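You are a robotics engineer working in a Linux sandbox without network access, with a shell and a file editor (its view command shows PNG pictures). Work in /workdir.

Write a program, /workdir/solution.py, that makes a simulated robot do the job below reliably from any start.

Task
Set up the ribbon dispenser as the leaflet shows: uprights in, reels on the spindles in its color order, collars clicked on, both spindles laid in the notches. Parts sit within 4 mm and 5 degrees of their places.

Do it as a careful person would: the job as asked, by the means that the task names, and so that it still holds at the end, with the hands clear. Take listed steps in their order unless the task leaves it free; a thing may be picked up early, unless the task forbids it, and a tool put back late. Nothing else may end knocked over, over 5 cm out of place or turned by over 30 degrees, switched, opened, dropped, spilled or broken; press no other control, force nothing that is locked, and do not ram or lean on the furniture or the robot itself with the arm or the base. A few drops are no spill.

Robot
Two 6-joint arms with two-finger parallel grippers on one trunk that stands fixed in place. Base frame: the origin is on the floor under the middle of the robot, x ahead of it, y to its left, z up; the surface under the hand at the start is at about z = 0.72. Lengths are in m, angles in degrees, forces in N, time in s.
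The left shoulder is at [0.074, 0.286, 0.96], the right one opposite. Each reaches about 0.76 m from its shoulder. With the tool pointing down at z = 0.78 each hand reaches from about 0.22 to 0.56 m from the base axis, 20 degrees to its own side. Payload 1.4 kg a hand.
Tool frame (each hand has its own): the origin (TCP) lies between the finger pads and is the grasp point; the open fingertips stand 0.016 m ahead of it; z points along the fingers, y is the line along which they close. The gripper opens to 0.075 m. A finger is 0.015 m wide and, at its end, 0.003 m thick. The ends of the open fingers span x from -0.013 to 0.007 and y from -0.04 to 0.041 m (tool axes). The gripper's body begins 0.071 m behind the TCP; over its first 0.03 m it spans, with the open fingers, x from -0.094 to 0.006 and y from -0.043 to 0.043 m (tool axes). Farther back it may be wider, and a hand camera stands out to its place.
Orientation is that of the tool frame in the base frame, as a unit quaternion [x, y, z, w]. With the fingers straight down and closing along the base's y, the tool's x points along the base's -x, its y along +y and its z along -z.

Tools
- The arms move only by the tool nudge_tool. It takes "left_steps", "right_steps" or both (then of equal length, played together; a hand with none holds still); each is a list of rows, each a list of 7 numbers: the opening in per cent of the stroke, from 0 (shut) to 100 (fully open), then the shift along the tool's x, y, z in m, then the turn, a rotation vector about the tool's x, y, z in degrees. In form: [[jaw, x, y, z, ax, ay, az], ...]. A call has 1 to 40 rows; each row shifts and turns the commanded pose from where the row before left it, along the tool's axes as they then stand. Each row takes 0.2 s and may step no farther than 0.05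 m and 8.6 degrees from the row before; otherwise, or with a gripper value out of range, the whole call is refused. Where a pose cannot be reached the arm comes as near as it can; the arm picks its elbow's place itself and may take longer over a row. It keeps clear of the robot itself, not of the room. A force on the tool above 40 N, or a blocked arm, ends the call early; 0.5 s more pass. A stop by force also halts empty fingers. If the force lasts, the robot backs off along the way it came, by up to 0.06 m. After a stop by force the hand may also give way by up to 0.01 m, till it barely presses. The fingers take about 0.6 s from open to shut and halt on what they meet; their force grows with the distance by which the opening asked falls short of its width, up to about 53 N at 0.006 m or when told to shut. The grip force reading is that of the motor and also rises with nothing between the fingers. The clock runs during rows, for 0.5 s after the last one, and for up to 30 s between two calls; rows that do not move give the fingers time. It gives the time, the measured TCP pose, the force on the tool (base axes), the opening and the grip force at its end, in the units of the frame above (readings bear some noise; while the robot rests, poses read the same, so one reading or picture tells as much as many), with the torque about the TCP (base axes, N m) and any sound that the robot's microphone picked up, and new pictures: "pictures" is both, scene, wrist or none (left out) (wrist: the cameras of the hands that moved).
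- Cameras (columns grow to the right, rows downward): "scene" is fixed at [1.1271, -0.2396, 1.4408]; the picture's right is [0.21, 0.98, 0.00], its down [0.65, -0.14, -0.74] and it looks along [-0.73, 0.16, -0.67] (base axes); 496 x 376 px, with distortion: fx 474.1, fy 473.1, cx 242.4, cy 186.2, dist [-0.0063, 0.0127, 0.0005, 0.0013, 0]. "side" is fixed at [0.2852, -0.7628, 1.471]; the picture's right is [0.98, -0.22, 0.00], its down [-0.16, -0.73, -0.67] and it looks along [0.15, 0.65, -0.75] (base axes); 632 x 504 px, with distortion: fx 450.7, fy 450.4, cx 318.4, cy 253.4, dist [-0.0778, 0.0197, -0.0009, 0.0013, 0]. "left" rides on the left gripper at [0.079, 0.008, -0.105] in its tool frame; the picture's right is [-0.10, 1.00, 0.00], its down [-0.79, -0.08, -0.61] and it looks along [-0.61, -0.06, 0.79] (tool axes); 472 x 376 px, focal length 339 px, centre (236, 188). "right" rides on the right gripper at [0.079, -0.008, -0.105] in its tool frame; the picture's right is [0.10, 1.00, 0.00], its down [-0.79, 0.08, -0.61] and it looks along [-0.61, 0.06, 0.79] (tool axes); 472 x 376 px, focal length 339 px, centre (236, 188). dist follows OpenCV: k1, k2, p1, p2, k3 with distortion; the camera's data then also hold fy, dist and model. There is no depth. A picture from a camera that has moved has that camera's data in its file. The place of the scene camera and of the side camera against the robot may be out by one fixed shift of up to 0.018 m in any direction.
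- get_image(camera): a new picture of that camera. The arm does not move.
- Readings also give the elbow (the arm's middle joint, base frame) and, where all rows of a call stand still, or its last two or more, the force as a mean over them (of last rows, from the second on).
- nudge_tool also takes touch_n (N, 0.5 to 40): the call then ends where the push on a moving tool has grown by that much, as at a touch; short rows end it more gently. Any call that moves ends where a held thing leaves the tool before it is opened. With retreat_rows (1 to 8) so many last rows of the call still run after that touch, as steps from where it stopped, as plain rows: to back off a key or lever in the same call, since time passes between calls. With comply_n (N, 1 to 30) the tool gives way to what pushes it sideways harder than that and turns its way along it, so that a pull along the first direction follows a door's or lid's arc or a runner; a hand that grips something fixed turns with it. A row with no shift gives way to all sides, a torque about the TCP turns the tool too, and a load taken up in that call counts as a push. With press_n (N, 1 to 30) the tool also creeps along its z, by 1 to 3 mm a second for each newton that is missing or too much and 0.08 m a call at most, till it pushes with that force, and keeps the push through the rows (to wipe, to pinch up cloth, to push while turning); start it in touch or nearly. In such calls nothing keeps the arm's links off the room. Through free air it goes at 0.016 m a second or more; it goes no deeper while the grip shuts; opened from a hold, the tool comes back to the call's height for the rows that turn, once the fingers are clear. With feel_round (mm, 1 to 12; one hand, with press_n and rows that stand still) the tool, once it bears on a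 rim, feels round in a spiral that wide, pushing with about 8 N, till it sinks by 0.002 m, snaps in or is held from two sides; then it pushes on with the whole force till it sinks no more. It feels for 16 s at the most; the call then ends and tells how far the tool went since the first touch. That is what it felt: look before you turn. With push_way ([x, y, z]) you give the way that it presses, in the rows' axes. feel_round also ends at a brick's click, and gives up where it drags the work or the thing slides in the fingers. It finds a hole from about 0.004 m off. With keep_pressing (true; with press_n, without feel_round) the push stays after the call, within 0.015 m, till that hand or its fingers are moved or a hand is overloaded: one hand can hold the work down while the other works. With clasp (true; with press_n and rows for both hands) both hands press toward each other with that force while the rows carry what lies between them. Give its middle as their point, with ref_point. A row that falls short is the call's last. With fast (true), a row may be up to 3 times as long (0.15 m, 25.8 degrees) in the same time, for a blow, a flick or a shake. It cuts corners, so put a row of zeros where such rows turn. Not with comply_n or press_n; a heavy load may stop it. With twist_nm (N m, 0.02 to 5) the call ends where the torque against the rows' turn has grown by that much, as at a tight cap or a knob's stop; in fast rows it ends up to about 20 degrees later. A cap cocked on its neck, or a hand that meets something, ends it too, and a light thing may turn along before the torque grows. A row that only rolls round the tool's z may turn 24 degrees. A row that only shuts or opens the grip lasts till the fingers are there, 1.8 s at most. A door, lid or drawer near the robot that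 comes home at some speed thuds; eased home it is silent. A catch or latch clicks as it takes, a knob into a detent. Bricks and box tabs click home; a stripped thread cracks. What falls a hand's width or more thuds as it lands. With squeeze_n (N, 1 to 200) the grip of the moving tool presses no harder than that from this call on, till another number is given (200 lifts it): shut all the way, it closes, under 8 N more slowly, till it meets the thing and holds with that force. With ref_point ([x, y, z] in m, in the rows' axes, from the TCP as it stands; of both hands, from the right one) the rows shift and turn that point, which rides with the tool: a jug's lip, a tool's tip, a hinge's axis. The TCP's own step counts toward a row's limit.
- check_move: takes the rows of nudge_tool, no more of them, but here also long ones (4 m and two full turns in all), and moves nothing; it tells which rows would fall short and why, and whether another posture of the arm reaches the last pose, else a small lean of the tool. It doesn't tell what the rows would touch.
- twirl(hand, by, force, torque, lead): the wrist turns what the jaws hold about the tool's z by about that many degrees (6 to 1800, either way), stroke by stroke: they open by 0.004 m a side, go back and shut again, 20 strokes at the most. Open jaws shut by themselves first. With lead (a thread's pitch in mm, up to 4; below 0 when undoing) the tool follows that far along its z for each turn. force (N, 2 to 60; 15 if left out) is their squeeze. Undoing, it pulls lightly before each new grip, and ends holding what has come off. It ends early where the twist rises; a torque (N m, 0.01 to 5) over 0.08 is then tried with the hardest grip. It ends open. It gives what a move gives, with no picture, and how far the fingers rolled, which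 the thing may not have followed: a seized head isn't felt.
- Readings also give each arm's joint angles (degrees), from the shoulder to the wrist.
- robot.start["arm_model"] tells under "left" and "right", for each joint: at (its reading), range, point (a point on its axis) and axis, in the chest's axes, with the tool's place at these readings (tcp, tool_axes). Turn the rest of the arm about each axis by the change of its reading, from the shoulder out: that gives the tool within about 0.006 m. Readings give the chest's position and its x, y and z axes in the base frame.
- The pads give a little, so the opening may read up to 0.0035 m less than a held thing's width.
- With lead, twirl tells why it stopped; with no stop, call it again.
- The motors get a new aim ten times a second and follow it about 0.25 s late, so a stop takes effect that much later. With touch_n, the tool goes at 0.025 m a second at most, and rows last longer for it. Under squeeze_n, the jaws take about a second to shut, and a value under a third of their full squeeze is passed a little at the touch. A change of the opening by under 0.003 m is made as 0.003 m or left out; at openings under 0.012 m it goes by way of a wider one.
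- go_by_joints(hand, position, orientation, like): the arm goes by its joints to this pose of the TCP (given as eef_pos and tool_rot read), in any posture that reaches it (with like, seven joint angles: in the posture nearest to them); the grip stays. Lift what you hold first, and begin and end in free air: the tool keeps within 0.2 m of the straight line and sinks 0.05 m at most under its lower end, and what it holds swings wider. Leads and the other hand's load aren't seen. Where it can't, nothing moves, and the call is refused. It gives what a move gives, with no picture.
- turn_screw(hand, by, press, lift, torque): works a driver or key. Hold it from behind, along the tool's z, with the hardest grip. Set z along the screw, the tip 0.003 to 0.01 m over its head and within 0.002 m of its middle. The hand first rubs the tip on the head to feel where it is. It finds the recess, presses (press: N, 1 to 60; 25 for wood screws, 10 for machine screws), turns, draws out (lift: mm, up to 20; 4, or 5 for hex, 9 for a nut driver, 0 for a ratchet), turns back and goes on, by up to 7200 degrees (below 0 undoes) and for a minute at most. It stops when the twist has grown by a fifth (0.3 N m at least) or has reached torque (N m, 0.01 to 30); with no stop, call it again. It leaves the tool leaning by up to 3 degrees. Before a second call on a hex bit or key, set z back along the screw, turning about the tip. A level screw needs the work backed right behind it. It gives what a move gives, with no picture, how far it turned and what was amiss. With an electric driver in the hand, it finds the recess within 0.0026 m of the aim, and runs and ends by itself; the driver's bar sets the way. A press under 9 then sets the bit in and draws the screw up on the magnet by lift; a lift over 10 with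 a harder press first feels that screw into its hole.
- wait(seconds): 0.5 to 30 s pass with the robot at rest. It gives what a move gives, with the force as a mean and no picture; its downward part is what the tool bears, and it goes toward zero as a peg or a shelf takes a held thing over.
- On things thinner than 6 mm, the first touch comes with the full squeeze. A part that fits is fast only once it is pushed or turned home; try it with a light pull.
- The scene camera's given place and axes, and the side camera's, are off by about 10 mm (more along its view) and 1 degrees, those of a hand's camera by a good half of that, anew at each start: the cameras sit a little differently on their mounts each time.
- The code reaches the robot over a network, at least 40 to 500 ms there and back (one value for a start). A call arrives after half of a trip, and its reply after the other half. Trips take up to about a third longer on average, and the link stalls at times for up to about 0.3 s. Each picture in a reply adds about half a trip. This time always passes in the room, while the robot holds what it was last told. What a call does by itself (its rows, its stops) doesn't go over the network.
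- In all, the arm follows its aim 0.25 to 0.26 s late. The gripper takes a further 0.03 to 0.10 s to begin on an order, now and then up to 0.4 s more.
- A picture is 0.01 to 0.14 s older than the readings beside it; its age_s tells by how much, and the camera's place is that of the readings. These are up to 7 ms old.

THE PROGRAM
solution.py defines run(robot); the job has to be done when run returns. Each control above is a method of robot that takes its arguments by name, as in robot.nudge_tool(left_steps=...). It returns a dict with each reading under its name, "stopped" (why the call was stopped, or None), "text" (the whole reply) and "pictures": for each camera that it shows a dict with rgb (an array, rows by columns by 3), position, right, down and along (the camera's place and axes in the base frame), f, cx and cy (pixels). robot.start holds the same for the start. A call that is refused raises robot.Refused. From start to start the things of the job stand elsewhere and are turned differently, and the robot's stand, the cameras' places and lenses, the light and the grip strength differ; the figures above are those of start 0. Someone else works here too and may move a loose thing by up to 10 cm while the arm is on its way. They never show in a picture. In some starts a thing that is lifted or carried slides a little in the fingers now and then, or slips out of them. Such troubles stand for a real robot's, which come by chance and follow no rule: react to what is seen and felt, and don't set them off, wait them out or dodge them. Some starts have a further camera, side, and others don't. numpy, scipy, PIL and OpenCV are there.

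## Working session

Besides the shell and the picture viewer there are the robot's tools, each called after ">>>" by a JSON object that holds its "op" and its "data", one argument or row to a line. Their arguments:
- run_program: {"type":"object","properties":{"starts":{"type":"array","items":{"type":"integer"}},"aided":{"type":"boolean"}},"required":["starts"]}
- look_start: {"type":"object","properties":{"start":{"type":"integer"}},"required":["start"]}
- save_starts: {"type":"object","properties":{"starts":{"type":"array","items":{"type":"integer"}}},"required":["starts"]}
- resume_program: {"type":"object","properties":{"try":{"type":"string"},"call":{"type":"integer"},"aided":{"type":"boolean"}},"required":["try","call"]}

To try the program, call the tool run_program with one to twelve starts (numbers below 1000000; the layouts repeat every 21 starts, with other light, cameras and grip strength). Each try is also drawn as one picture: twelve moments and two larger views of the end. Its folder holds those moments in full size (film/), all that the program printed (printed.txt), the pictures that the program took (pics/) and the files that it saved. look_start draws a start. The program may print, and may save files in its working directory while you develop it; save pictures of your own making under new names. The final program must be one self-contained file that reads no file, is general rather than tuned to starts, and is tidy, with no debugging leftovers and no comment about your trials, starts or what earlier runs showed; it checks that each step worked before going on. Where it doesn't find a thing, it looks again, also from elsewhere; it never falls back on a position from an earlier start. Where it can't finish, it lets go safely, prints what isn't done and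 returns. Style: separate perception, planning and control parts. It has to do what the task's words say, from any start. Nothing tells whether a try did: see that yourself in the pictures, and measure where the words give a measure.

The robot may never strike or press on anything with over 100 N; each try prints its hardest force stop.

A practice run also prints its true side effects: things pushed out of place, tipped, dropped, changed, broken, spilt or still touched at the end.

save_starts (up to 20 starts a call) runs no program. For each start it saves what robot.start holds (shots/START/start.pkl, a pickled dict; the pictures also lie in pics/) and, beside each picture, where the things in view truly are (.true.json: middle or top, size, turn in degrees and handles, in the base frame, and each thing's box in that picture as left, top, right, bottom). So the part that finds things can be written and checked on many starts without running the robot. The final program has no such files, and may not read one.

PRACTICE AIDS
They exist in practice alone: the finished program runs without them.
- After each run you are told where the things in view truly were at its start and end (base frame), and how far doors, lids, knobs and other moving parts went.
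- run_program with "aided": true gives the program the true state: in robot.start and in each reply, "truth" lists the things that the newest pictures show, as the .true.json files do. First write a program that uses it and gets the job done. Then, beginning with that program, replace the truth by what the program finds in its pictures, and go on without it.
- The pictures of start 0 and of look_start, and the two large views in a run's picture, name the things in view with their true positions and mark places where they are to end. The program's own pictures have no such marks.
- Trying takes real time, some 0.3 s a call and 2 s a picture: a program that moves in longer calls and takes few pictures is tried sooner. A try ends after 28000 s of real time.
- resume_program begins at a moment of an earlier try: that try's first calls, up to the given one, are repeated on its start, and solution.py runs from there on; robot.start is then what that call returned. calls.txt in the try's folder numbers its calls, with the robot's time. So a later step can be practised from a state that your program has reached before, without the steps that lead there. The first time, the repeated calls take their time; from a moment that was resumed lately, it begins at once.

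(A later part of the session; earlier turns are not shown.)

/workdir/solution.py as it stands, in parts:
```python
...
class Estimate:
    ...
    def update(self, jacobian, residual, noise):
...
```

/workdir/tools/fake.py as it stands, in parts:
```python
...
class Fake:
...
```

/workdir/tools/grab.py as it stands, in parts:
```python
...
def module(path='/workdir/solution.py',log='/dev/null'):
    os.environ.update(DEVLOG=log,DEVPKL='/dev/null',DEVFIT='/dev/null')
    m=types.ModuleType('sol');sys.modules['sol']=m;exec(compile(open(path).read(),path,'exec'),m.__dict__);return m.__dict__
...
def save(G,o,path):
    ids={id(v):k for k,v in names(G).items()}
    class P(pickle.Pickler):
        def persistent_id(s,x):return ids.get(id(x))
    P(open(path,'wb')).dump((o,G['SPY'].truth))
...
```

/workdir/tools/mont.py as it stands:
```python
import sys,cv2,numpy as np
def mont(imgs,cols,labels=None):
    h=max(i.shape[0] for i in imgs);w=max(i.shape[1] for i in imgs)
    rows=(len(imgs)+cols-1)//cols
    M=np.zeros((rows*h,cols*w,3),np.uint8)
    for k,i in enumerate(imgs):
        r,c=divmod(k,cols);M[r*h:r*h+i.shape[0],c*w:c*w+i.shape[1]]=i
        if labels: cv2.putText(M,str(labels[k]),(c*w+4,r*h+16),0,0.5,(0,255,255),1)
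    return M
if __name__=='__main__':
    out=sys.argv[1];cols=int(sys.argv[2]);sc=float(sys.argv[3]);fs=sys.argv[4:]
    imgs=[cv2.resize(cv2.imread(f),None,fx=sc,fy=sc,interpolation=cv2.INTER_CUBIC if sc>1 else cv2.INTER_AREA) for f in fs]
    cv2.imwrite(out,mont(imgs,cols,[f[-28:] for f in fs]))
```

```bash
cd /workdir && ./s 127 446 497 'lack|EVID|route|see (base|stand|upright)' | cut -c1-150 | head -120
```

```text
#446 l 8 [533 199 961] F[-0 -0 -0] w48 PIC
 see spindle True 0.57(0.9) 0.57(0.8) 0.66(1.5) n19  err[-1.5 0.1 -0.5] 
 see collar True 0.95(2.9) n85 moved [-0.1 0.1 -0.1] 0.1d 
SURE? spindle 0 False
#447 l 10 [392 326 947] F[-1 -0 -0] w75 PIC
 see orange True 0.88(3.4) n103 moved [0.5 -0.1 -0] 0.3d err[-1.5 -0.4 -0.9] tilt0/1
 see yellow True 0.80(0.8) 0.81(0.7) 0.74(1.0) n102 moved [-0 0 -0] 0.1d err[-2 -0.4 -1] 
 see green True 0.75(2.1) 0.78(1.9) 0.78(1.6) n102 moved [-0.2 -0.1 0.1] 0.3d err[-2.4 0.1 -1.3] tilt0/1
 see teal True 0.79(3.3) 0.80(1.2) 0.83(0.8) n99 moved [0.5 0.1 -0.4] 0.1d err[-2.4 0.7 -0.5] tilt0/1
 see blue True 0.75(2.3) 0.74(2.0) 0.73(1.5) n191 moved [0.1 0 -0.2] 0.2d err[-2.2 0.2 -0.4] 
 see collar True 0.90(2.5) n75 moved [0.1 -0.1 -0.4] 0.2d err[-1.1 0.1 1.1] tilt0/1
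 PLAN spindle w58 at [424.2 194.8 821.3] -0.74 0.2s right pitch 80 h93 [235.7 -0 746.4]
#448 l 14 [316 416 1105] F[-0 -0 1] w75 
#449 r 30 [406 153 851] F[-0 -2 0] w74 PIC
 see yellow True 0.69(3.8) 0.68(2.6) 0.77(1.7) n17 moved [0.1 -0.1 0.1] 0.1d err[-1.8 -0.7 -1] 
 see green True 0.69(2.8) 0.65(1.7) 0.66(0.9) n125 moved [-0.2 -0 0.3] 0.4d err[-2.5 -0.2 -1] 
 see teal True 0.61(1.9) 0.78(2.5) 0.78(1.1) n65 moved [1.6 2.7 0.3] 0.2d err[-0.7 3.3 0] 
#450 r 6 [417 170 841] F[0 -1 -0] w74 PIC
 see yellow True 0.62(2.6) 0.52(2.6) 0.59(1.1) n49 moved [-0.2 -0.1 0.1] 0.0d err[-1.9 -0.7 -1] 
 see teal True 0.69(3.7) 0.66(1.0) 0.67(0.5) n76 moved [-1.1 -1.5 -0.3] 0.1d err[-1.6 2 -0.2] 
#451 r 4 [422 181 832] F[-0 -2 0] w74 
#452 r 4 [429 190 823] F[-2 -1 2] w74 
#453 r 1 [431 195 817] F[-0 0 -0] w74 
#454 r 2 [432 195 817] F[0 -0 -0] w55 g32 
#455 r 11 [425 187 846] F[0 1 -3] w55 g31 PIC
 see orange True 0.72(1.5) 0.72(1.4) 0.72(0.9) n47 moved [-0.5 0.9 -3.6] 0.7d err[-0.8 2.9 1.6] tilt4/4
 see yellow True 0.78(0.6) 0.78(0.5) 0.49(1.2) n83 moved [0.2 1.1 -0.5] 0.2d err[-1.2 4.3 1.6] tilt4/4
 see teal False 0.40(1.8) 0.33(1.5) 0.30(0.8) n60  err[-2.9 1.6 -1.2] tilt5/4
#456 r 22 [332 -4 778] F[0 1 -2] w55 g31 PIC
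 trace spindle True 0.70 0.72 moved [0 0 0] err[-1.3 1.4 0.1] tilt89/89
 see orange True 0.83(1.6) n47 moved [-0.2 -0.8 -5.1] 0.7d err[0.9 0.9 -3.8] tilt89/88
 see yellow True 0.73(1.2) n83 moved [-0.3 0.1 -3] 0.1d err[1 0.7 -4.2] tilt89/88
 see teal True 0.68(2.6) n46 moved [1.3 1.2 -3.5] 1.3d err[0.2 1.4 -7.4] tilt90/89
 see blue True 0.67(2.2) n95 moved [0.3 -0.4 4.4] 0.6d err[-0 0.7 1.7] tilt89/89
#457 r 4 [331 -6 764] F[-0 -0 -1] w55 g32 
#458 r 4 [333 -4 756] F[-2 -1 -1] w55 g31 
#459 r 2 [333 -4 756] F[0 -0 0] w74 
#460 r 8 [334 -6 810] F[-0 -0 -0] w74 PIC
 trace spindle True 0.74 0.75 moved [0 0 0] err[-1 1 -0.6] tilt90/90
 see orange True 0.66(1.2) n69 moved [-0.6 -0.1 -1.9] 0.4d err[0.9 -0.1 -4.5] tilt90/90
 see yellow True 0.87(3.0) n128 moved [-0.1 -0.8 -4.1] 1.0d err[1.3 1.1 -5.7] tilt90/89
 see green True 0.63(1.8) n145 moved [1.2 0 2.7] 0.2d err[-0.1 0.5 1.1] tilt90/90
 see teal True 0.68(1.8) n98 moved [1.3 -0.5 0.9] 0.7d err[0.7 -0.2 -0.6] tilt90/90
 see blue True 0.68(2.7) n99 moved [1.8 -1 -1.6] 0.8d err[1.9 0.9 -3] tilt90/91
 PLAN spindle w58 at [330.4 -0.7 746.4] -0.11 0.1s left pitch 110 h92 direct
#461 r 21 [313 -413 1104] F[0 0 -0] w74 
#462 l 23 [314 -4 809] F[0 -0 0] w75 PIC
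 see green True 0.69(1.2) n134 moved [0.1 0.2 -0.4] 0.2d err[0.1 0.8 0.5] tilt90/90
 see teal True 0.79(2.1) n105 moved [-0.3 -0.1 1] 0.4d err[0.4 -0.1 0.2] tilt90/90
 see blue True 0.77(2.9) n99 moved [-1 -0 2.1] 0.1d err[0.9 1 -0.8] tilt90/91
#463 l 6 [318 -5 784] F[-0 -0 0] w75 PIC
 see orange True 0.64(3.6) n126 moved [-0.4 0 2.6] 0.3d err[0.4 0.3 -1.5] tilt90/89
 see yellow False 0.39(1.5) n58  err[0.9 1.5 -5.2] tilt90/89
 see green True 0.67(1.0) n129 moved [0.1 0 -0.1] 0.1d err[0.3 1 0.2] tilt90/90
 see teal True 0.77(1.5) n100 moved [-0.1 0 0.1] 0.2d err[0.6 0.2 0.1] tilt90/90
 see blue True 0.82(1.6) n92 moved [-0.3 0.1 0.4] 0.1d err[0.4 1.2 -0.4] tilt90/91
#464 l 4 [323 -4 772] F[-0 -0 1] w75 
#465 l 4 [326 -4 760] F[0 -0 0] w75 
#466 l 1 [327 -4 751] F[-1 1 1] w75 
#467 l 2 [327 -4 750] F[0 0 0] w55 g32 
#468 l 8 [322 2 778] F[1 -1 -5] w55 g32 PIC
 see orange True 0.78(0.8) n142 moved [-1.4 -0.9 -1.8] 0.2d err[-2 -0.2 -0.5] tilt91/91
 see yellow True 0.81(4.6) n54 moved [2 0.2 1.4] 3.7d err[0.6 0 2.1] tilt91/87
 see green True 0.77(1.0) n46 moved [0.4 0.3 0.7] 0.6d err[0.4 -0 0.5] tilt91/90
 see teal True 0.83(0.8) n61 moved [-0.3 -0.1 -0.6] 0.4d err[-0.9 0.4 -0.3] tilt91/89
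 see blue True 0.69(2.4) n40 moved [0.2 -0.9 -3.3] 1.0d err[-1.1 -0.6 0.3] tilt91/90
#469 l 24 [624 -10 823] F[-1 -0 -2] w55 g31 PIC
 see orange True 0.67(1.0) n142 moved [-0.5 1.4 -0.1] 1.3d err[-0.6 0.5 -0] tilt93/93
 see green True 0.83(2.1) n45 moved [-0.3 -0.7 1.1] 1.7d err[-0.7 -0.2 -0.6] tilt93/94
 see teal True 0.67(1.0) n68 moved [-0.6 -0.1 1.7] 0.3d err[-0.1 -0.3 0.8] tilt93/93
#470 r 17 [544 -142 941] F[-2 0 -0] w74 PIC
 trace spindle True 0.51 0.75 moved [3.8 19 -3.1] err[3.4 20.7 -2.4] tilt93/109
 see blue False 0.38(1.5) n188  err[16 -2.8 -19.7] tilt93/109
 see collar False 0.41(4.6) n42  err[21.8 24.2 -22.7] tilt93/109
PRINT Setback: the spindle has slid in the fingers
#471 l 4 [613 -7 821] F[-9 6 -1] w55 g32 
#472 r 16 [313 -414 1105] F[3 0 1] w74 
#473 l 26 [340 1 776] F[1 -2 -2] w55 g32 PIC
 see orange False 0.33(2.5) n99  err[-15 -10.3 11.2] tilt70/91
#474 l 4 [340 0 770] F[0 1 -0] w55 g32 
#475 l 5 [341 -0 768] F[-0 2 1] w55 g32 
#476 l 2 [342 0 766] F[-0 2 0] w74 
#477 l 8 [324 -16 811] F[0 -0 -1] w74 PIC
 see orange True 0.88(3.7) n36 moved [-5 0.2 2.2] 5.2d err[-23.4 -9.6 0.6] tilt90/90
 see green True 0.65(2.6) n71 moved [0.8 -2.2 -1.3] 2.1d err[0.5 2 -3.8] tilt90/91
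 see teal True 0.79(2.8) n55 moved [1.9 -1.7 -1.9] 1.2d err[0 2.9 -3.6] tilt90/90
 see blue True 0.67(3.0) n78 moved [2.3 -4.5 -1.6] 0.7d err[0.1 2 -3.4] tilt90/91
SURE? spindle 0 False
#478 l 22 [318 417 1105] F[1 0 3] w74 
#479 r 20 [305 18 935] F[-0 -1 0] w74 PIC
 trace spindle True 0.00 0.82 moved [24.9 8.6 0] err[0.3 0.4 -0.9] tilt91/90
 see orange True 0.93(2.2) n191 moved [2.1 -1.6 -0.1] 2.2d err[2 1 0.5] tilt90/89
 see yellow True 0.72(3.0) n108 moved [-1.8 2.1 1.9] 0.6d err[1.1 2.5 -0.8] tilt90/90
 see green True 0.69(1.4) n108 moved [0.9 0.7 -0.2] 0.2d err[2.6 0.6 -3.2] tilt90/91
 see teal True 0.86(2.6) n87 moved [0.8 -0.9 0] 0.3d err[2.4 1.2 -3.5] tilt90/90
 see blue True 0.75(3.3) n82 moved [-0.6 1.2 -0] 0.3d err[3.1 0.2 -3.3] tilt90/91
 PLAN spindle w58 at [354.7 4.9 746.3] -0.15 0.1s left pitch 110 h92 direct
#480 r 19 [311 -414 1104] F[1 -0 1] w74 
#481 l 22 [340 -4 809] F[0 1 1] w74 PIC
 see orange True 0.65(1.7) n69 moved [0.2 -0.7 -0.1] 0.1d err[2.1 0.3 0.7] tilt90/89
 see yellow True 0.67(1.9) n103 moved [0.3 -0.1 0.2] 0.9d err[1.4 1.9 -0.8] tilt90/89
 see teal True 0.66(4.5) n74 moved [0.4 -1 -0.6] 1.1d err[2.4 0.3 -4.3] tilt90/91
#482 l 6 [344 -5 784] F[-0 0 0] w74 PIC
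#483 l 4 [349 -2 770] F[-4 3 3] w74 
#484 l 4 [350 -3 759] F[0 0 0] w74 
#485 l 1 [351 -2 751] F[0 -1 1] w74 
#486 l 2 [353 -1 751] F[2 -2 0] w55 g31 
#487 l 8 [349 5 777] F[0 -1 -3] w55 g31 PIC
 see orange True 0.76(1.3) n136 moved [-3 -0.6 -1.1] 1.0d err[-0.6 1.1 0.2] tilt90/90
 see yellow True 0.70(1.7) n64 moved [-1.8 -0.7 -0.2] 0.8d err[-2.7 -0.1 0.3] tilt90/90
 see green True 0.76(2.2) n61 moved [0.8 0.2 3.2] 1.0d err[-0.7 0.9 0.7] tilt90/90
 see teal True 0.77(1.9) n65 moved [-0.2 -0.2 1.7] 1.4d err[-1.3 0.3 1] tilt90/89
 see blue True 0.80(2.4) n54 moved [0.1 -0.4 -0.6] 1.4d err[-1.8 -0.4 2.5] tilt90/91
#488 l 29 [623 -15 816] F[-1 -0 -0] w55 g32 PIC
 see orange True 0.65(0.8) n129 moved [-1.1 0.2 -2.1] 0.5d err[-0.5 1.5 0.7] tilt92/92
 see green True 0.81(2.5) n48 moved [-0.5 -0.9 1.4] 2.0d err[-0.5 1.8 0.7] tilt92/93
 see teal True 0.76(1.2) n68 moved [-0.9 -0.6 1.7] 0.4d err[0.1 1.3 1.4] tilt92/92
#489 r 16 [488 -167 949] F[0 -0 0] w74 PIC
 trace spindle True 0.48 0.68 moved [11.8 26.3 -7.1] err[11.7 28.8 -6.3] tilt92/105
```

```bash
cd /workdir && grep -n "def trace_spindle" -B32 -A42 src/c_estimate.py; cat tools/grab.py; cat tools/pv.py
```

```text
387-        """What the picture alone tells: the twist from the expected pose, and its covariance."""
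388-        stiffness, step = inverse(self.cov), twist_between(self.prior, self.pose)
389-        noise = inverse(self.information + 0.01 * stiffness)
390-        bias = self.GLOSSY_BIAS if self.shape is SPINDLE else self.BIAS
391-        return step + noise @ stiffness @ step, (4 + self.amount * (bias / self.SCATTER) ** 2) * noise
392-
393-
394-# What a spot counts for where a picture cannot tell whether a part is there.
395-UNTOLD = 0.35
396-
397-
398-def stripe_pairs():
399-    """A bare spindle mirrors the table at its sides, and shows only as a cool stripe. These are pairs of points, on the
400-    stripe and beside it; each point is given across the line of sight, toward the eye and along the spindle."""
401-    head, tip = STUB_LENGTH + HEAD_HEIGHT / 2, SPINDLE_LENGTH
402-    pairs = [[[0, 0, z], [side * 0.009, 0, z]] for z in np.linspace(ROD_START + 0.012, tip - 0.006, 20) for side in (-1, 1)]
403-    pairs += 3 * [[[side * 0.009, 0, head], [side * 0.022, 0, head]] for side in (-1, 1)]
404-    pairs += [np.outer([end - way * gap, end + way * gap], Z)
405-              for end, way in ((0, -1), (tip, 1)) for gap in (0.003, 0.005, 0.008)]
406-    return np.array(pairs)
407-
408-
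409-def ribbon_pairs(level):
410-    """Such pairs of points on and beside the ribbon of a reel that has so many others between it and the head."""
411-    middle, pairs = (ROD_START + (level + 0.5) * (REEL_HEIGHT + 0.4 * MM)) * Z, []
412-    for side, gap, place in itertools.product((-1, 1), (0, 3 * MM), (-1, 0, 1)):
413-        outward, rim = unit(0.8 * place * X + Y), middle + side * REEL_HEIGHT / 2 * Z
414-        pairs.append([middle + side * (RIBBON_RADIUS + way * (gap + 2 * MM)) * X + place * 7 * MM * Z for way in (-1, 1)])
415-        pairs.append([rim + RIBBON_RADIUS * outward - side * (gap + 6 * MM) * Z, rim + REEL_RADIUS * outward + side * gap * Z])
416-    return np.array(pairs)
417-
418-
419:def trace_spindle(sights, pose, cov):
420-    """The pose of a spindle, near a given one, under which most pairs of points show their contrast, and the share of
421-    those that do; None if too few are in view. A sight is a view, an image of it, pairs and the solids that may hide them."""
422-    def points(view, pairs, steps):
423-        across, toward, along = pairs.reshape(-1, 3).T[..., None]
424-        axes = unit((Z + np.cross(steps[:, 3:], Z)) @ pose[:3, :3].T)[:, None]
425-        line = transform(pose, steps[:, :3])[:, None] + axes * along
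426-        aside = unit(np.cross(axes, line - view.pose()[:3, 3]))
427-        return line + across * aside + toward * np.cross(axes, aside)
428-
429-    free = [~hidden(view.pose()[:3, 3], points(view, pairs, np.zeros((1, 6)))[0, ::2], screens)
430-            for view, _, pairs, screens in sights]
431-    mean, scatter, stiffness, dice = np.zeros(6), cov, np.linalg.pinv(cov, 1e-9), np.random.default_rng(0)
432-    for _ in range(7):
433-        steps, found, amount, telling = dice.multivariate_normal(mean, scatter, 600, check_valid="ignore"), 0.0, 0, 0
434-        for (view, image, pairs, _), unhidden in zip(sights, free):
435-            pixels = view.pixels(points(view, pairs, steps))
436-            values, shown = np.atleast_3d(sample(image, pixels)), view.shows(pixels)
437-            contrasts = np.clip(np.fmax.reduce(values[:, ::2] - values[:, 1::2], axis=2) - 0.2, 0, 1)
438-            shown = shown[:, ::2] & shown[:, 1::2] & unhidden
439-            found += np.sum(np.nan_to_num(contrasts, nan=UNTOLD) * shown, axis=1)
440-            amount, telling = amount + shown.sum(axis=1), telling + np.sum(shown & np.isfinite(contrasts), axis=1)
441-        shares = found / (amount + 5)
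442-        best = np.argsort(0.004 * np.sum(steps @ stiffness * steps, axis=1) - shares)[:40]
443-        mean, scatter = steps[best].mean(axis=0), 1.2 * np.cov(steps[best].T) + 0.05 * scatter
444-    return pose @ from_twist(mean), shares[best].mean() if telling[best].mean() > 20 else None
445-
446-
447-class Fingers:
448-    """The outline of a gripper's fingers at some opening, as a shape to fit."""
449-
450-    solids = ()
451-
452-    def __init__(self, opening):
453-        self.outlines = [(FINGER_OUTLINE + opening / 2 * Y) * [1, sign, 1] for sign in (1, -1)]
454-
455-    def edges(self, _):
456-        edges = []
457-        for corners, outside in zip(self.outlines, (Y, -Y)):
458-            for start, end, brighter in zip(corners, corners[1:], (outside, outside, Z, -outside, -outside)):
459-                edges.append(line_edge(0.92 * start + 0.08 * end, 0.08 * start + 0.92 * end, brighter))
460-        return np.concatenate(edges)
461-
"""grab.py RUN FUNC N OUT: replays RUN with its own code; pickles the args of the first call of FUNC (or Class.method) at/after robot call N (N=x: first that raises)"""
from fake import *
import types
NAMED=['BASE','STAND','UPRIGHT','COLLAR','SPINDLE','REEL','WHITE_REEL','RACK']
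def module(path='/workdir/solution.py',log='/dev/null'):
    os.environ.update(DEVLOG=log,DEVPKL='/dev/null',DEVFIT='/dev/null')
    m=types.ModuleType('sol');sys.modules['sol']=m;exec(compile(open(path).read(),path,'exec'),m.__dict__);return m.__dict__
def names(G):
    d={'FULL':G['FULL_SPINDLE_GRIP']}
    for n in NAMED:
        d[n]=G[n];d.update({n+'.g%d'%i:g for i,g in enumerate(G[n].grips)})
        if G[n].grips:d[n+'.g']=G[n].grips
    return d
def save(G,o,path):
    ids={id(v):k for k,v in names(G).items()}
    class P(pickle.Pickler):
        def persistent_id(s,x):return ids.get(id(x))
    P(open(path,'wb')).dump((o,G['SPY'].truth))
def restore(G,path):
    d=names(G)
    class U(pickle.Unpickler):
        def persistent_load(s,k):return d[k]
    o,t=U(open(path,'rb')).load();G['SPY']=types.SimpleNamespace(truth=t,n=0);return o
if __name__=='__main__':
    run,func,n,out=sys.argv[1:5];G=module(run+'/solution.py');f=Fake(run,G,1e9,True)
    c,_,name=func.rpartition('.');old=getattr(G[c],name) if c else G[name]
    def g(*a,**k):
        keep=[getattr(x,'world',x) if type(x).__name__ in('Worker','Lookout','Hand') else x for x in a]
        if n!='x' and G['SPY'].n>=int(n):save(G,keep,out);print('saved at',G['SPY'].n);raise End
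        try:return old(*a,**k)
        except G['Failure']:
            if n=='x':save(G,keep,out);print('saved at',G['SPY'].n);raise End
            raise
    setattr(G[c],name,g) if c else G.update({name:g})
    try:G['run'](f)
    except End:pass
"""pv.py RUN 'n1,n2|a-b' COLS SCALE : pictures of calls with the fits drawn (green seen, red not)"""
import sys;sys.path.insert(0,'/workdir/tools')
from fake import *
from mont import mont
run=sys.argv[1];sel=set()
for p in sys.argv[2].split(','):
    a=list(map(int,p.split('-')));sel|=set(range(a[0],a[-1]+1))
cols,sc=int(sys.argv[3]),float(sys.argv[4]);F=[];f=open(os.environ.get('FITS',run+'/fits.pkl'),'rb')
while 1:
    try:F.append(pickle.load(f))
    except Exception:break
ims=[];lab=[]
for i,(n,k,r) in enumerate(calls(run,False)):
    if i in sel:
        for c,p in r['pictures'].items():
            im=cv2.imdecode(p['rgb'],1)[...,::-1];s=sc*472/im.shape[1];im=cv2.resize(im,None,fx=s,fy=s,interpolation=cv2.INTER_CUBIC);im=(255*(im/255.)**.8).astype(np.uint8)
            for j,cc,name,ok,px in F:
                if j==i and cc==c and not os.environ.get('RAW'):
                    for u,v in (px+.5)*s:
                        im[max(0,int(v)):int(v)+1+(sc>1.3),max(0,int(u)):int(u)+1+(sc>1.3)]=(0,255,0) if ok else (0,0,255)
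            ims.append(im[:int(376*sc)]);lab.append(f'{i} {c}')
cv2.imwrite('/workdir/v/a.jpg',mont(ims,cols,lab),[cv2.IMWRITE_JPEG_QUALITY,95,cv2.IMWRITE_JPEG_SAMPLING_FACTOR,cv2.IMWRITE_JPEG_SAMPLING_FACTOR_444])
```

```bash
cd /workdir && grep -n -B1 "trace spindle" runs/022_start133/dev.txt | sed -n '/#55/,$p' | grep -B1 "trace" | sed -E 's/ +/ /g' | cut -c1-130 | head -30; python3 tools/pv.py runs/022_start127 '470,489' 2 1.4; cp v/a.jpg v/a1.jpg; python3 tools/pv.py runs/022_start133 '556,575' 2 1.4; python3 -c "
import cv2,numpy as np
cv2.imwrite('v/a.jpg',np.vstack([cv2.imread('v/a1.jpg'),cv2.imread('v/a.jpg')]))"
```

```text
(no output)
```

View /workdir/v/a.jpg

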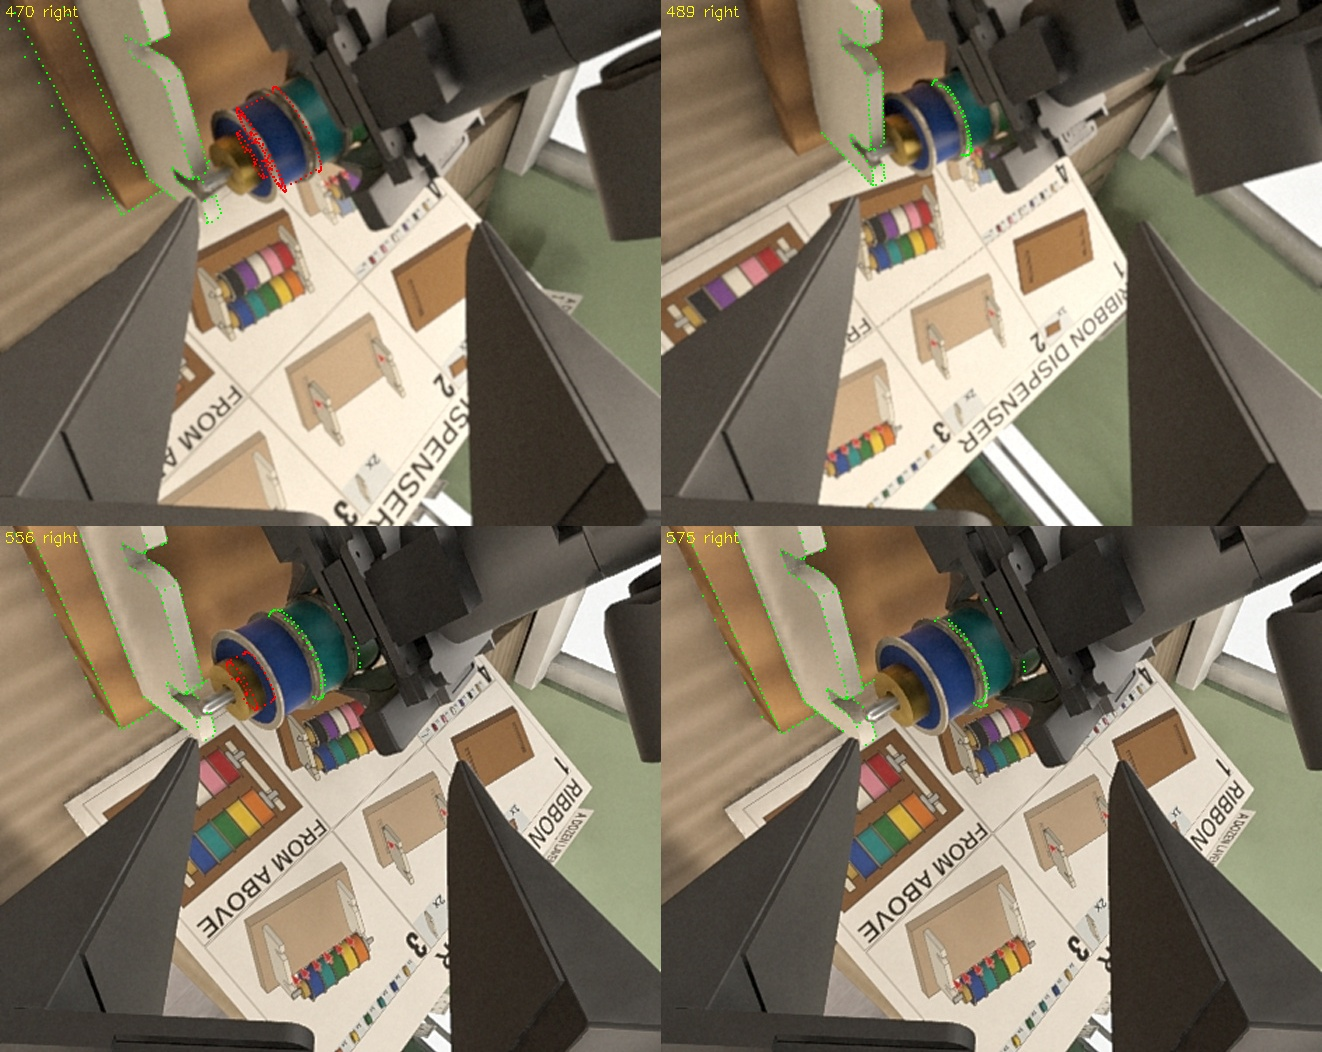

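```bash
cd /workdir && sed -n '/^class View/,/^class EdgeFit/p' src/c_estimate.py; sed -n '/def balls/,/^def /p' src/a_geometry.py; cat tools/t50.py; grep -l "trace spindle" runs/02[02]_start*/dev.txt | wc -l
```

```text
class View:
    """One picture, with the camera that took it: a hand's, or one that is fixed in the room."""

    def __init__(self, picture, camera, arms):
        self.camera = camera
        self.stance = camera.stance if camera in arms else None
        self.rgb = np.ascontiguousarray(picture["rgb"])
        self.channels = cv2.GaussianBlur(self.rgb.astype(np.float32), (0, 0), 0.6) @ OPPONENTS
        logs = np.log(cv2.GaussianBlur(self.rgb.astype(np.float32), (0, 0), 0.8) + 6)
        self.tones, self.warmth = np.dstack([logs.mean(axis=2), -np.diff(logs)]), logs[..., 0] - logs[..., 2]
        self.focal = np.array([picture["f"], picture.get("fy", picture["f"])])
        self.centre = np.array([picture["cx"], picture["cy"]]) - 0.5
        self.distortion = picture.get("dist")
        self.clear = np.pad(np.ones(np.subtract(self.rgb.shape[:2], 6), np.uint8), 3)
        for arm in arms:
            if arm is not camera:
                self.mask_arm(arm)
        self.mask_fingers()

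    def pose(self):
        return self.camera.pose(self.stance) @ self.camera.mount if self.stance else self.camera.pose()

    def jacobian(self):
        return self.camera.jacobian(self.stance) if self.stance else self.camera.jacobian()

    def project(self, points):
        """Pixels of points given in the camera's frame; far outside the picture for those that it cannot see."""
        flat = np.clip(points[..., :2] / np.maximum(points[..., 2:], 1e-6), -50, 50)
        if self.distortion is not None:
            k1, k2, p1, p2, k3 = self.distortion
            x, y = flat[..., 0], flat[..., 1]
            square = x * x + y * y
            radial = 1 + square * (k1 + square * (k2 + square * k3))
            bent = np.stack([x * radial + 2 * p1 * x * y + p2 * (square + 2 * x * x),
                             y * radial + 2 * p2 * x * y + p1 * (square + 2 * y * y)], axis=-1)
            flat = np.where(square[..., None] < 1.3, bent, flat)
        return flat * self.focal + self.centre

    def pixels(self, points):
        return self.project(transform(inverse(self.pose()), points))

    def shows(self, pixels):
        return sample(self.open, pixels, cv2.INTER_NEAREST, cv2.BORDER_CONSTANT) > 0

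    def mask_arm(self, arm):
        balls = arm.model.balls(arm.stance.opening)
        centres = place_balls(inverse(self.pose()) @ arm.true_frames(arm.stance.posture, 0.0)[0], balls)
        for centre, pixel, radius in zip(centres, self.project(centres), balls[:, 4]):
            if centre[2] > 0.5 * norm(centre):
                size = (radius + 3 * MM) * self.focal[0] * norm(centre) / centre[2] ** 2
                cv2.circle(self.clear, (int(pixel[0]), int(pixel[1])), int(size) + 2, 0, -1)

    def mask_fingers(self):
        """Leave open only those pixels that show neither an arm nor the camera's own gripper."""
        self.open = self.clear.copy()
        if not self.stance:
            return
        root = np.array([[-60, 0, -75], [6.5, 0, -85], [6.5, 27, -85], [6.5, 27, -61]]) * MM
        finger = np.r_[FINGER_OUTLINE, root] + self.stance.opening / 2 * Y
        rail = np.array([[6.5, -65, -58], [6.5, 65, -58], [6.5, 65, -100], [6.5, -65, -100]]) * MM
        for outline in (finger, finger * [1, -1, 1], rail):
            corners = self.project(transform(inverse(self.camera.mount), outline)).round().astype(np.int32)
            cv2.fillPoly(self.open, [corners], 0)
            cv2.polylines(self.open, [corners], True, 0, 7)

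    def edge_strength(self, pixels, normals, signs, offsets):
        """How strong an edge is at each offset (half a pixel apart) along each normal, from 0 up."""
        offsets = np.r_[offsets[0] - [1, 0.5], offsets, offsets[-1] + [0.5, 1]]
        line = pixels[:, None] + normals[:, None] * offsets[:, None]
        along = (normals[:, ::-1] * [1, -1])[:, None]
        profiles = sum(sample(self.channels, line + along * aside, cv2.INTER_CUBIC) for aside in (-1, 0, 1)) / 3
        slope = (profiles[:, 4:] + profiles[:, 3:-1] - profiles[:, 1:-3] - profiles[:, :-4]) / 2
        strength = norm(slope) / (profiles[..., 0].mean(axis=1, keepdims=True) + 40)
        wrong_way = slope[..., 0] * signs[:, None] < 0
        return strength * np.where(wrong_way, 0.1, 1) * self.shows(line[:, 2:-2])


def hidden(eye, points, solids):
    """Which points have one of the solids between them and the eye."""
    if not len(solids):
        return np.zeros(len(points), bool)
    at_eye = solids[..., :3] @ eye + solids[..., 3] + 0.25 * MM
    at_points = np.einsum("sfa,na->nsf", solids[..., :3], points) + solids[..., 3] + 0.25 * MM
    crossing = at_eye / np.where(at_eye == at_points, 1e-12, at_eye - at_points)
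    entry = np.where(at_eye >= at_points, crossing, 0).max(axis=-1).clip(min=0)
    leaving = np.where(at_eye < at_points, crossing, 1).min(axis=-1).clip(max=1)
    return (entry < leaving).any(axis=-1)


class EdgeFit:
    def balls(self, opening):
        """Balls that cover the arm: rows of frame number, x, y, z and radius."""
        rows = [[0, 0, 0, -0.06, 0.045]] + [[1, 0, 0, z, 0.042] for z in np.linspace(0, UPPER_ARM, 7)]
        rows += [[2, -0.058 * (1 - t), 0, FOREARM * t, 0.04] for t in np.linspace(0, 1, 7)]
        rows += [[3, -0.02, 0, 0.035, 0.033], [3, -0.066, 0, 0.07, 0.041], [4, 0, 0, 0, 0.035], [4, 0, 0, 0.03, 0.033]]
        rows += [[6, -0.044, 0, -0.11, 0.033], [6, -0.08, 0, -0.105, 0.021], [6, 0.09, -0.009 * self.side, -0.118, 0.021]]
        rows += [[6, x, -0.005 * self.side, -0.125, 0.011] for x in np.linspace(-0.005, 0.06, 5)]
        rows += [[6, x, y, -0.081, 0.013] for x in np.linspace(-0.083, -0.005, 5) for y in np.linspace(-0.04, 0.04, 5)]
        for z, back, thickness in FINGER_SECTIONS:
            radius = thickness / 2
            count = int((FINGER_FRONT - back) / max(0.8 * thickness, 0.007)) + 2
            rows += [[6, x, sign * (opening / 2 + radius), min(z, FINGER_TIP - radius), radius] for sign in (-1, 1)
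                     for x in np.linspace(back + radius, FINGER_FRONT - radius, count)]
        return np.array(rows)


def trunk_distance(points):
from grab import *
import time
G=module(log='/dev/stdout');globals().update({k:v for k,v in G.items() if k not in('print','__name__')})
a=restore(G,'/tmp/g/look104.pkl');w,arm=a[:2];t0=time.time();T=plan_look(*a);print(T is not None and (T[:3,3]*1e3,arm.model.solve(T)/DEG),time.time()-t0,flush=True)
o=restore(G,'/tmp/g/fall104.pkl')[0];w=o.world;t=w.lost()[0];w.reels['red'].local[2,3]=.027;w.shake(t);o.find(t,[]);plan_move(w,t,notch_goal(w.all('base')[0],-1),0)
for f in('hold104','hold104b'):
  w,v,*s=restore(G,'/tmp/g/%s.pkl'%f);w.shake(s[-1]);w.track(v,s[-1],[0]);w.track(v,s[-1],[0])
19
```

```bash
cd /workdir && cat > tools/graball.py <<'E'
"""graball.py FUNC PREFIX RUN...: pickles the args of every call"""
from grab import *
func,prefix=sys.argv[1:3]
for run in [os.path.abspath(a) for a in sys.argv[3:]]:
    G=module(run+'/solution.py');f=Fake(run,G,1e9,True)
    c,_,name=func.rpartition('.');old=getattr(G[c],name) if c else G[name]
    def g(*a,**k):
        keep=[getattr(x,'world',x) if type(x).__name__ in('Worker','Lookout','Hand') else x for x in a]
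        r=keep[0].room;p,d=r.points,r.distances;r.points=None;r.distances=d.astype(np.float16)
        save(G,keep,'%s_%s_%d.pkl'%(prefix,run.split('start')[-1],G['SPY'].n));r.points,r.distances=p,d
        return old(*a,**k)
    setattr(G[c],name,g) if c else G.update({name:g})
    try:G['run'](f)
    except End:pass
E
mkdir -p /tmp/g/rb; df -h /tmp /workdir | tail -2; (python3 tools/graball.py World.track_ribbons /tmp/g/rb/r runs/022_start{127,133,126,140} > /tmp/ga.txt 2>&1 &) ; (python3 tools/graball.py World.track_ribbons /tmp/g/rb/r runs/022_start{129,134,146} runs/020_start{104,119} > /tmp/gb.txt 2>&1 &); ./s 137 20 106 'lack|route|see .*reel True|see (base|stand|upright)' | cut -c1-150 | head -150
```

```text
/dev/vda        252G  8.3G   73G  11% /
/dev/vda        252G  8.3G   73G  11% /

#20 r 17 [296 -294 1069] F[1 0 1] w74 PIC
#21 r 13 [340 -464 1095] F[-1 0 -1] w74 PIC
#22 r 19 [314 -416 1109] F[0 -0 -0] w74 
 see white False 0.39(0.4) 0.40(0.4) n67  err[1.9 -1 0] 
 EVID base [480 -18 731] 0.97 err[1 -2 0] 
 EVID stand [374 144 733.2] 0.96 
 EVID stand [492 142 733.2] 0.92 
 EVID upright [475.7 -101 765] 0.27 
 EVID upright [482.3 65.9 765] 0.28 
 EVID upright [228 208 765] 0.84 err[-1 -3 0] 
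 EVID upright [272 204 765] 0.86 err[-1 -2 0] 
 EVID upright [232 244 765] 0.51 err[3 33 0] 
 EVID upright [276 240 765] 0.61 err[3 34 0] 
 EVID upright [226 174 765] 0.57 err[-3 -37 0] 
 EVID upright [475.5 -101 765] 0.27 
 EVID upright [482.2 65.9 765] 0.28 
 EVID upright [272 204 765] 0.86 err[-1 -2 0] 
 EVID collar [394 -212 726] 0.86 err[0 -3 0] 
 see collar True 0.83(1.0) n59 moved [-0.1 0.4 0] 0.0d err[-0.1 -2.6 0] 
 see collar True 0.78(0.8) n53  err[-0 -2.7 0] 
 see collar True 0.91(0.6) n74 moved [-0.1 0 0] 0.0d err[-0.1 -2.6 0] 
 see collar True 0.95(1.0) n79 moved [0.1 0 0] 0.0d err[0 -2.6 0] 
 see collar True 0.89(0.5) n66 moved [-0.1 0.1 0] 0.0d err[-0 -2.5 0] 
 see collar True 0.80(0.7) n29 moved [0 0.1 0] 0.0d err[-0 -2.4 0] 
 see collar True 0.95(0.5) n39 moved [-0 0.1 0] 0.0d err[-0 -2.3 0] 
 see collar True 0.91(0.1) n47  err[-0 -2.4 0] 
 EVID collar [614 -66 726] 0.85 
 EVID collar [248 168 726] 0.34 
 see collar True 0.74(1.2) n57 moved [-0.6 -0.1 -0] 0.0d 
 see collar True 0.86(0.5) n49 moved [-0.1 0.2 -0] 0.0d 
 see collar True 0.93(0.7) n59 moved [0.2 -0.1 0] 0.0d 
 see collar True 0.81(1.2) n76 moved [0.1 0 0] 0.0d 
 see collar True 0.96(0.6) n58  
 see collar True 0.88(0.6) n42 moved [-0.1 0 0] 0.0d 
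 see collar True 1.00(0.4) n31 moved [-0.1 0.1 0] 0.0d 
 see collar True 0.87(0.5) n59 moved [-0.2 -0.1 0] 0.0d 
 EVID spindle [374.6 142.4 821.4] 0.06 
 EVID spindle [494.3 142.6 821.4] 0.16 
 EVID spindle [527.3 227.5 732.4] 0.97 err[1.3 -1.5 1.4] tilt94/96
 EVID spindle [374.6 142.4 821.4] 0.06 
 EVID spindle [494.3 142.6 821.4] 0.16 
 EVID spindle [169.8 -206 727.7] 0.53 
 EVID spindle [170.1 -184.2 728.4] 0.52 
 EVID spindle [169.8 -149.3 727.8] 0.55 
 EVID spindle [169.6 -124.1 729.5] 0.53 
 EVID spindle [169.9 -224.3 727.1] 0.00 
 EVID spindle [173.9 -146.3 745.9] 0.00 
 EVID spindle [174.3 -188.4 746] 0.00 
 EVID spindle [173.2 -146.7 744.1] 0.00 
 EVID spindle [622.7 522.5 794.2] 0.37 
 EVID spindle [175 -205.6 747.5] 0.00 
 EVID spindle [174.3 -142.1 747.8] 0.00 
 EVID spindle [175.6 -211.1 744.1] 0.57 
 EVID spindle [173.1 -192.8 743.2] 0.00 
 PLAN spindle w8 at [175.6 -211.1 744.1] -3.54 1.8s right pitch 90 h23 [320 -314 738]
#23 r 19 [217 -265 843] F[-1 -1 1] w24 PIC
#24 r 6 [206 -267 820] F[1 -0 0] w24 PIC
#25 r 4 [202 -270 805] F[-0 0 0] w24 
#26 r 4 [198 -273 795] F[0 -0 0] w24 
#27 r 4 [193 -275 787] F[-0 0 1] w24 
#28 r 2 [193 -275 787] F[0 0 1] w0 g46 
PRINT Setback: the spindle is not between the fingers
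LOST spindle
#29 r 2 [193 -275 787] F[-0 0 0] w15 
#30 r 7 [209 -269 832] F[-0 0 -3] w15 
#31 get_image {'camera': 'scene'}
 see white False 0.41(0.2) 0.42(0.3) n67  err[-0.1 -1.8 0.1] 
#32 r 26 [215 -197 910] F[1 -0 -0] w74 PIC
#33 r 28 [313 -409 1102] F[-0 2 -2] w74 
#34 get_image {'camera': 'scene'}
 see white False 0.41(0.2) 0.40(0.3) n67  err[-0 -1.8 0.1] 
#35 l 34 [214 -113 953] F[-0 1 -0] w74 PIC
 EVID spindle [374.6 142.3 821.4] 0.25 
 EVID spindle [494.4 142.6 821.4] 0.16 
 EVID spindle [169.8 -148.4 726.6] 0.52 
 EVID spindle [171.3 -212.1 727.5] 0.58 
 EVID spindle [170.8 -167.4 728.1] 0.56 
 EVID spindle [170.9 -186.6 729.1] 0.58 
 EVID spindle [169.8 -124.4 727.4] 0.52 
 PLAN purple w58 at [241 -213.8 732.9] -0.40 1.2s right pitch 0 h19 [280 -20 720]
#36 l 32 [316 423 1110] F[1 1 3] w74 
#37 r 18 [242 -215 804] F[0 1 0] w74 PIC
#38 r 6 [243 -214 776] F[-0 0 1] w74 PIC
#39 r 5 [241 -213 759] F[-0 0 0] w74 
#40 r 4 [240 -215 748] F[0 0 0] w74 
#41 r 4 [239 -215 740] F[-2 -1 2] w74 
#42 r 1 [239 -215 740] F[-0 0 1] w74 
#43 r 1 [239 -215 740] F[-0 -0 0] w74 
#44 r 1 [240 -215 739] F[-0 -0 -1] w74 
#45 r 2 [242 -215 738] F[-0 -0 -0] w56 g23 
#46 r 8 [242 -216 775] F[-0 0 -1] w56 g23 PIC
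#47 r 23 [287 -23 768] F[-1 -3 0] w56 g22 PIC
#48 r 6 [283 -22 745] F[-0 -0 1] w56 g23 
#49 r 4 [284 -21 738] F[0 1 2] w56 g23 
#50 r 2 [284 -21 738] F[1 0 2] w74 
#51 r 9 [283 -24 796] F[2 2 -4] w74 PIC
SURE? white 2 True
#52 r 15 [475 -191 832] F[0 -0 0] w74 PIC
 PLAN spindle w10 at [171.3 -212.1 727.5] -7.97 0.9s left pitch -70 h86 [317 -291.4 738]
#53 r 25 [315 -412 1102] F[0 0 -1] w74 
#54 l 33 [208 -204 805] F[-6 10 0] w18 PIC
PRINT Setback: a pose was out of reach
 PLAN spindle w10 at [171.3 -212.1 727.5] -7.97 0.7s left pitch -70 h86 [317 -291.4 738]
#55 l 2 [189 -212 795] F[0 0 -0] w18 PIC
#56 l 6 [182 -220 773] F[-6 8 1] w18 PIC
#57 l 4 [178 -222 759] F[-1 3 1] w18 
#58 l 4 [172 -228 753] F[0 0 1] w18 
#59 l 4 [170 -228 748] F[-6 13 4] w18 
#60 l 1 [170 -228 748] F[-1 4 4] w18 
#61 l 1 [170 -228 748] F[-0 5 5] w18 
#62 l 1 [170 -229 748] F[8 -9 2] w18 
#63 l 1 [169 -229 748] F[-4 16 7] w18 
#64 l 1 [170 -229 748] F[-3 12 7] w18 
#65 l 1 [170 -229 748] F[3 2 6] w18 
#66 l 1 [170 -229 748] F[8 -7 4] w18 
#67 l 1 [170 -228 747] F[-4 15 10] w18 
#68 l 1 [170 -228 747] F[-4 15 9] w18 
#69 l 2 [173 -231 741] F[0 4 6] w0 g44 
PRINT Setback: the spindle is not between the fingers
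LOST spindle
#70 l 2 [167 -231 746] F[2 2 6] w14 
#71 l 9 [184 -215 779] F[0 -0 -1] w15 
#72 l 32 [321 420 1106] F[5 1 6] w15 
#73 r 14 [162 -295 928] F[3 -1 1] w74 PIC
#74 r 19 [213 -196 909] F[-0 -0 -0] w74 PIC
#75 r 28 [312 -411 1101] F[0 0 -0] w74 
#76 l 25 [222 -90 918] F[-3 4 -0] w74 PIC
#77 l 34 [212 -117 946] F[0 0 -1] w74 PIC
 EVID spindle [374.4 142.2 821.4] 0.00 
 EVID spindle [494.2 142.4 821.4] 0.00 
 EVID spindle [169.4 -216.4 725.2] 0.53 
 EVID spindle [169.2 -198.5 726.1] 0.57 
 EVID spindle [169.3 -239 725] 0.50 
 EVID spindle [200.2 64.3 731.8] 0.00 
 EVID spindle [169.4 -175.9 724.9] 0.56 
 PLAN spindle w10 at [169.2 -198.5 726.1] -8.53 0.7s left pitch -70 h86 [317 -291.4 738]
#78 l 20 [209 -199 817] F[1 -0 0] w17 PIC
PRINT Setback: a pose was out of reach
 PLAN spindle w10 at [169.2 -198.5 726.1] -8.53 0.6s left pitch -70 h86 [317 -291.4 738]
#79 l 6 [190 -199 794] F[0 -0 0] w17 PIC
#80 l 6 [178 -207 774] F[0 -0 1] w17 PIC
#81 l 4 [173 -210 761] F[0 0 0] w17 
#82 l 4 [168 -213 749] F[0 -0 0] w17 
#83 l 1 [167 -214 748] F[-4 10 3] w17 
#84 l 1 [166 -214 747] F[-2 8 4] w17 
#85 l 1 [167 -215 747] F[1 0 5] w17 
#86 l 1 [167 -214 747] F[-1 6 6] w17 
#87 l 1 [167 -214 747] F[0 3 5] w17 
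#88 l 1 [167 -215 747] F[-0 5 8] w17 
```

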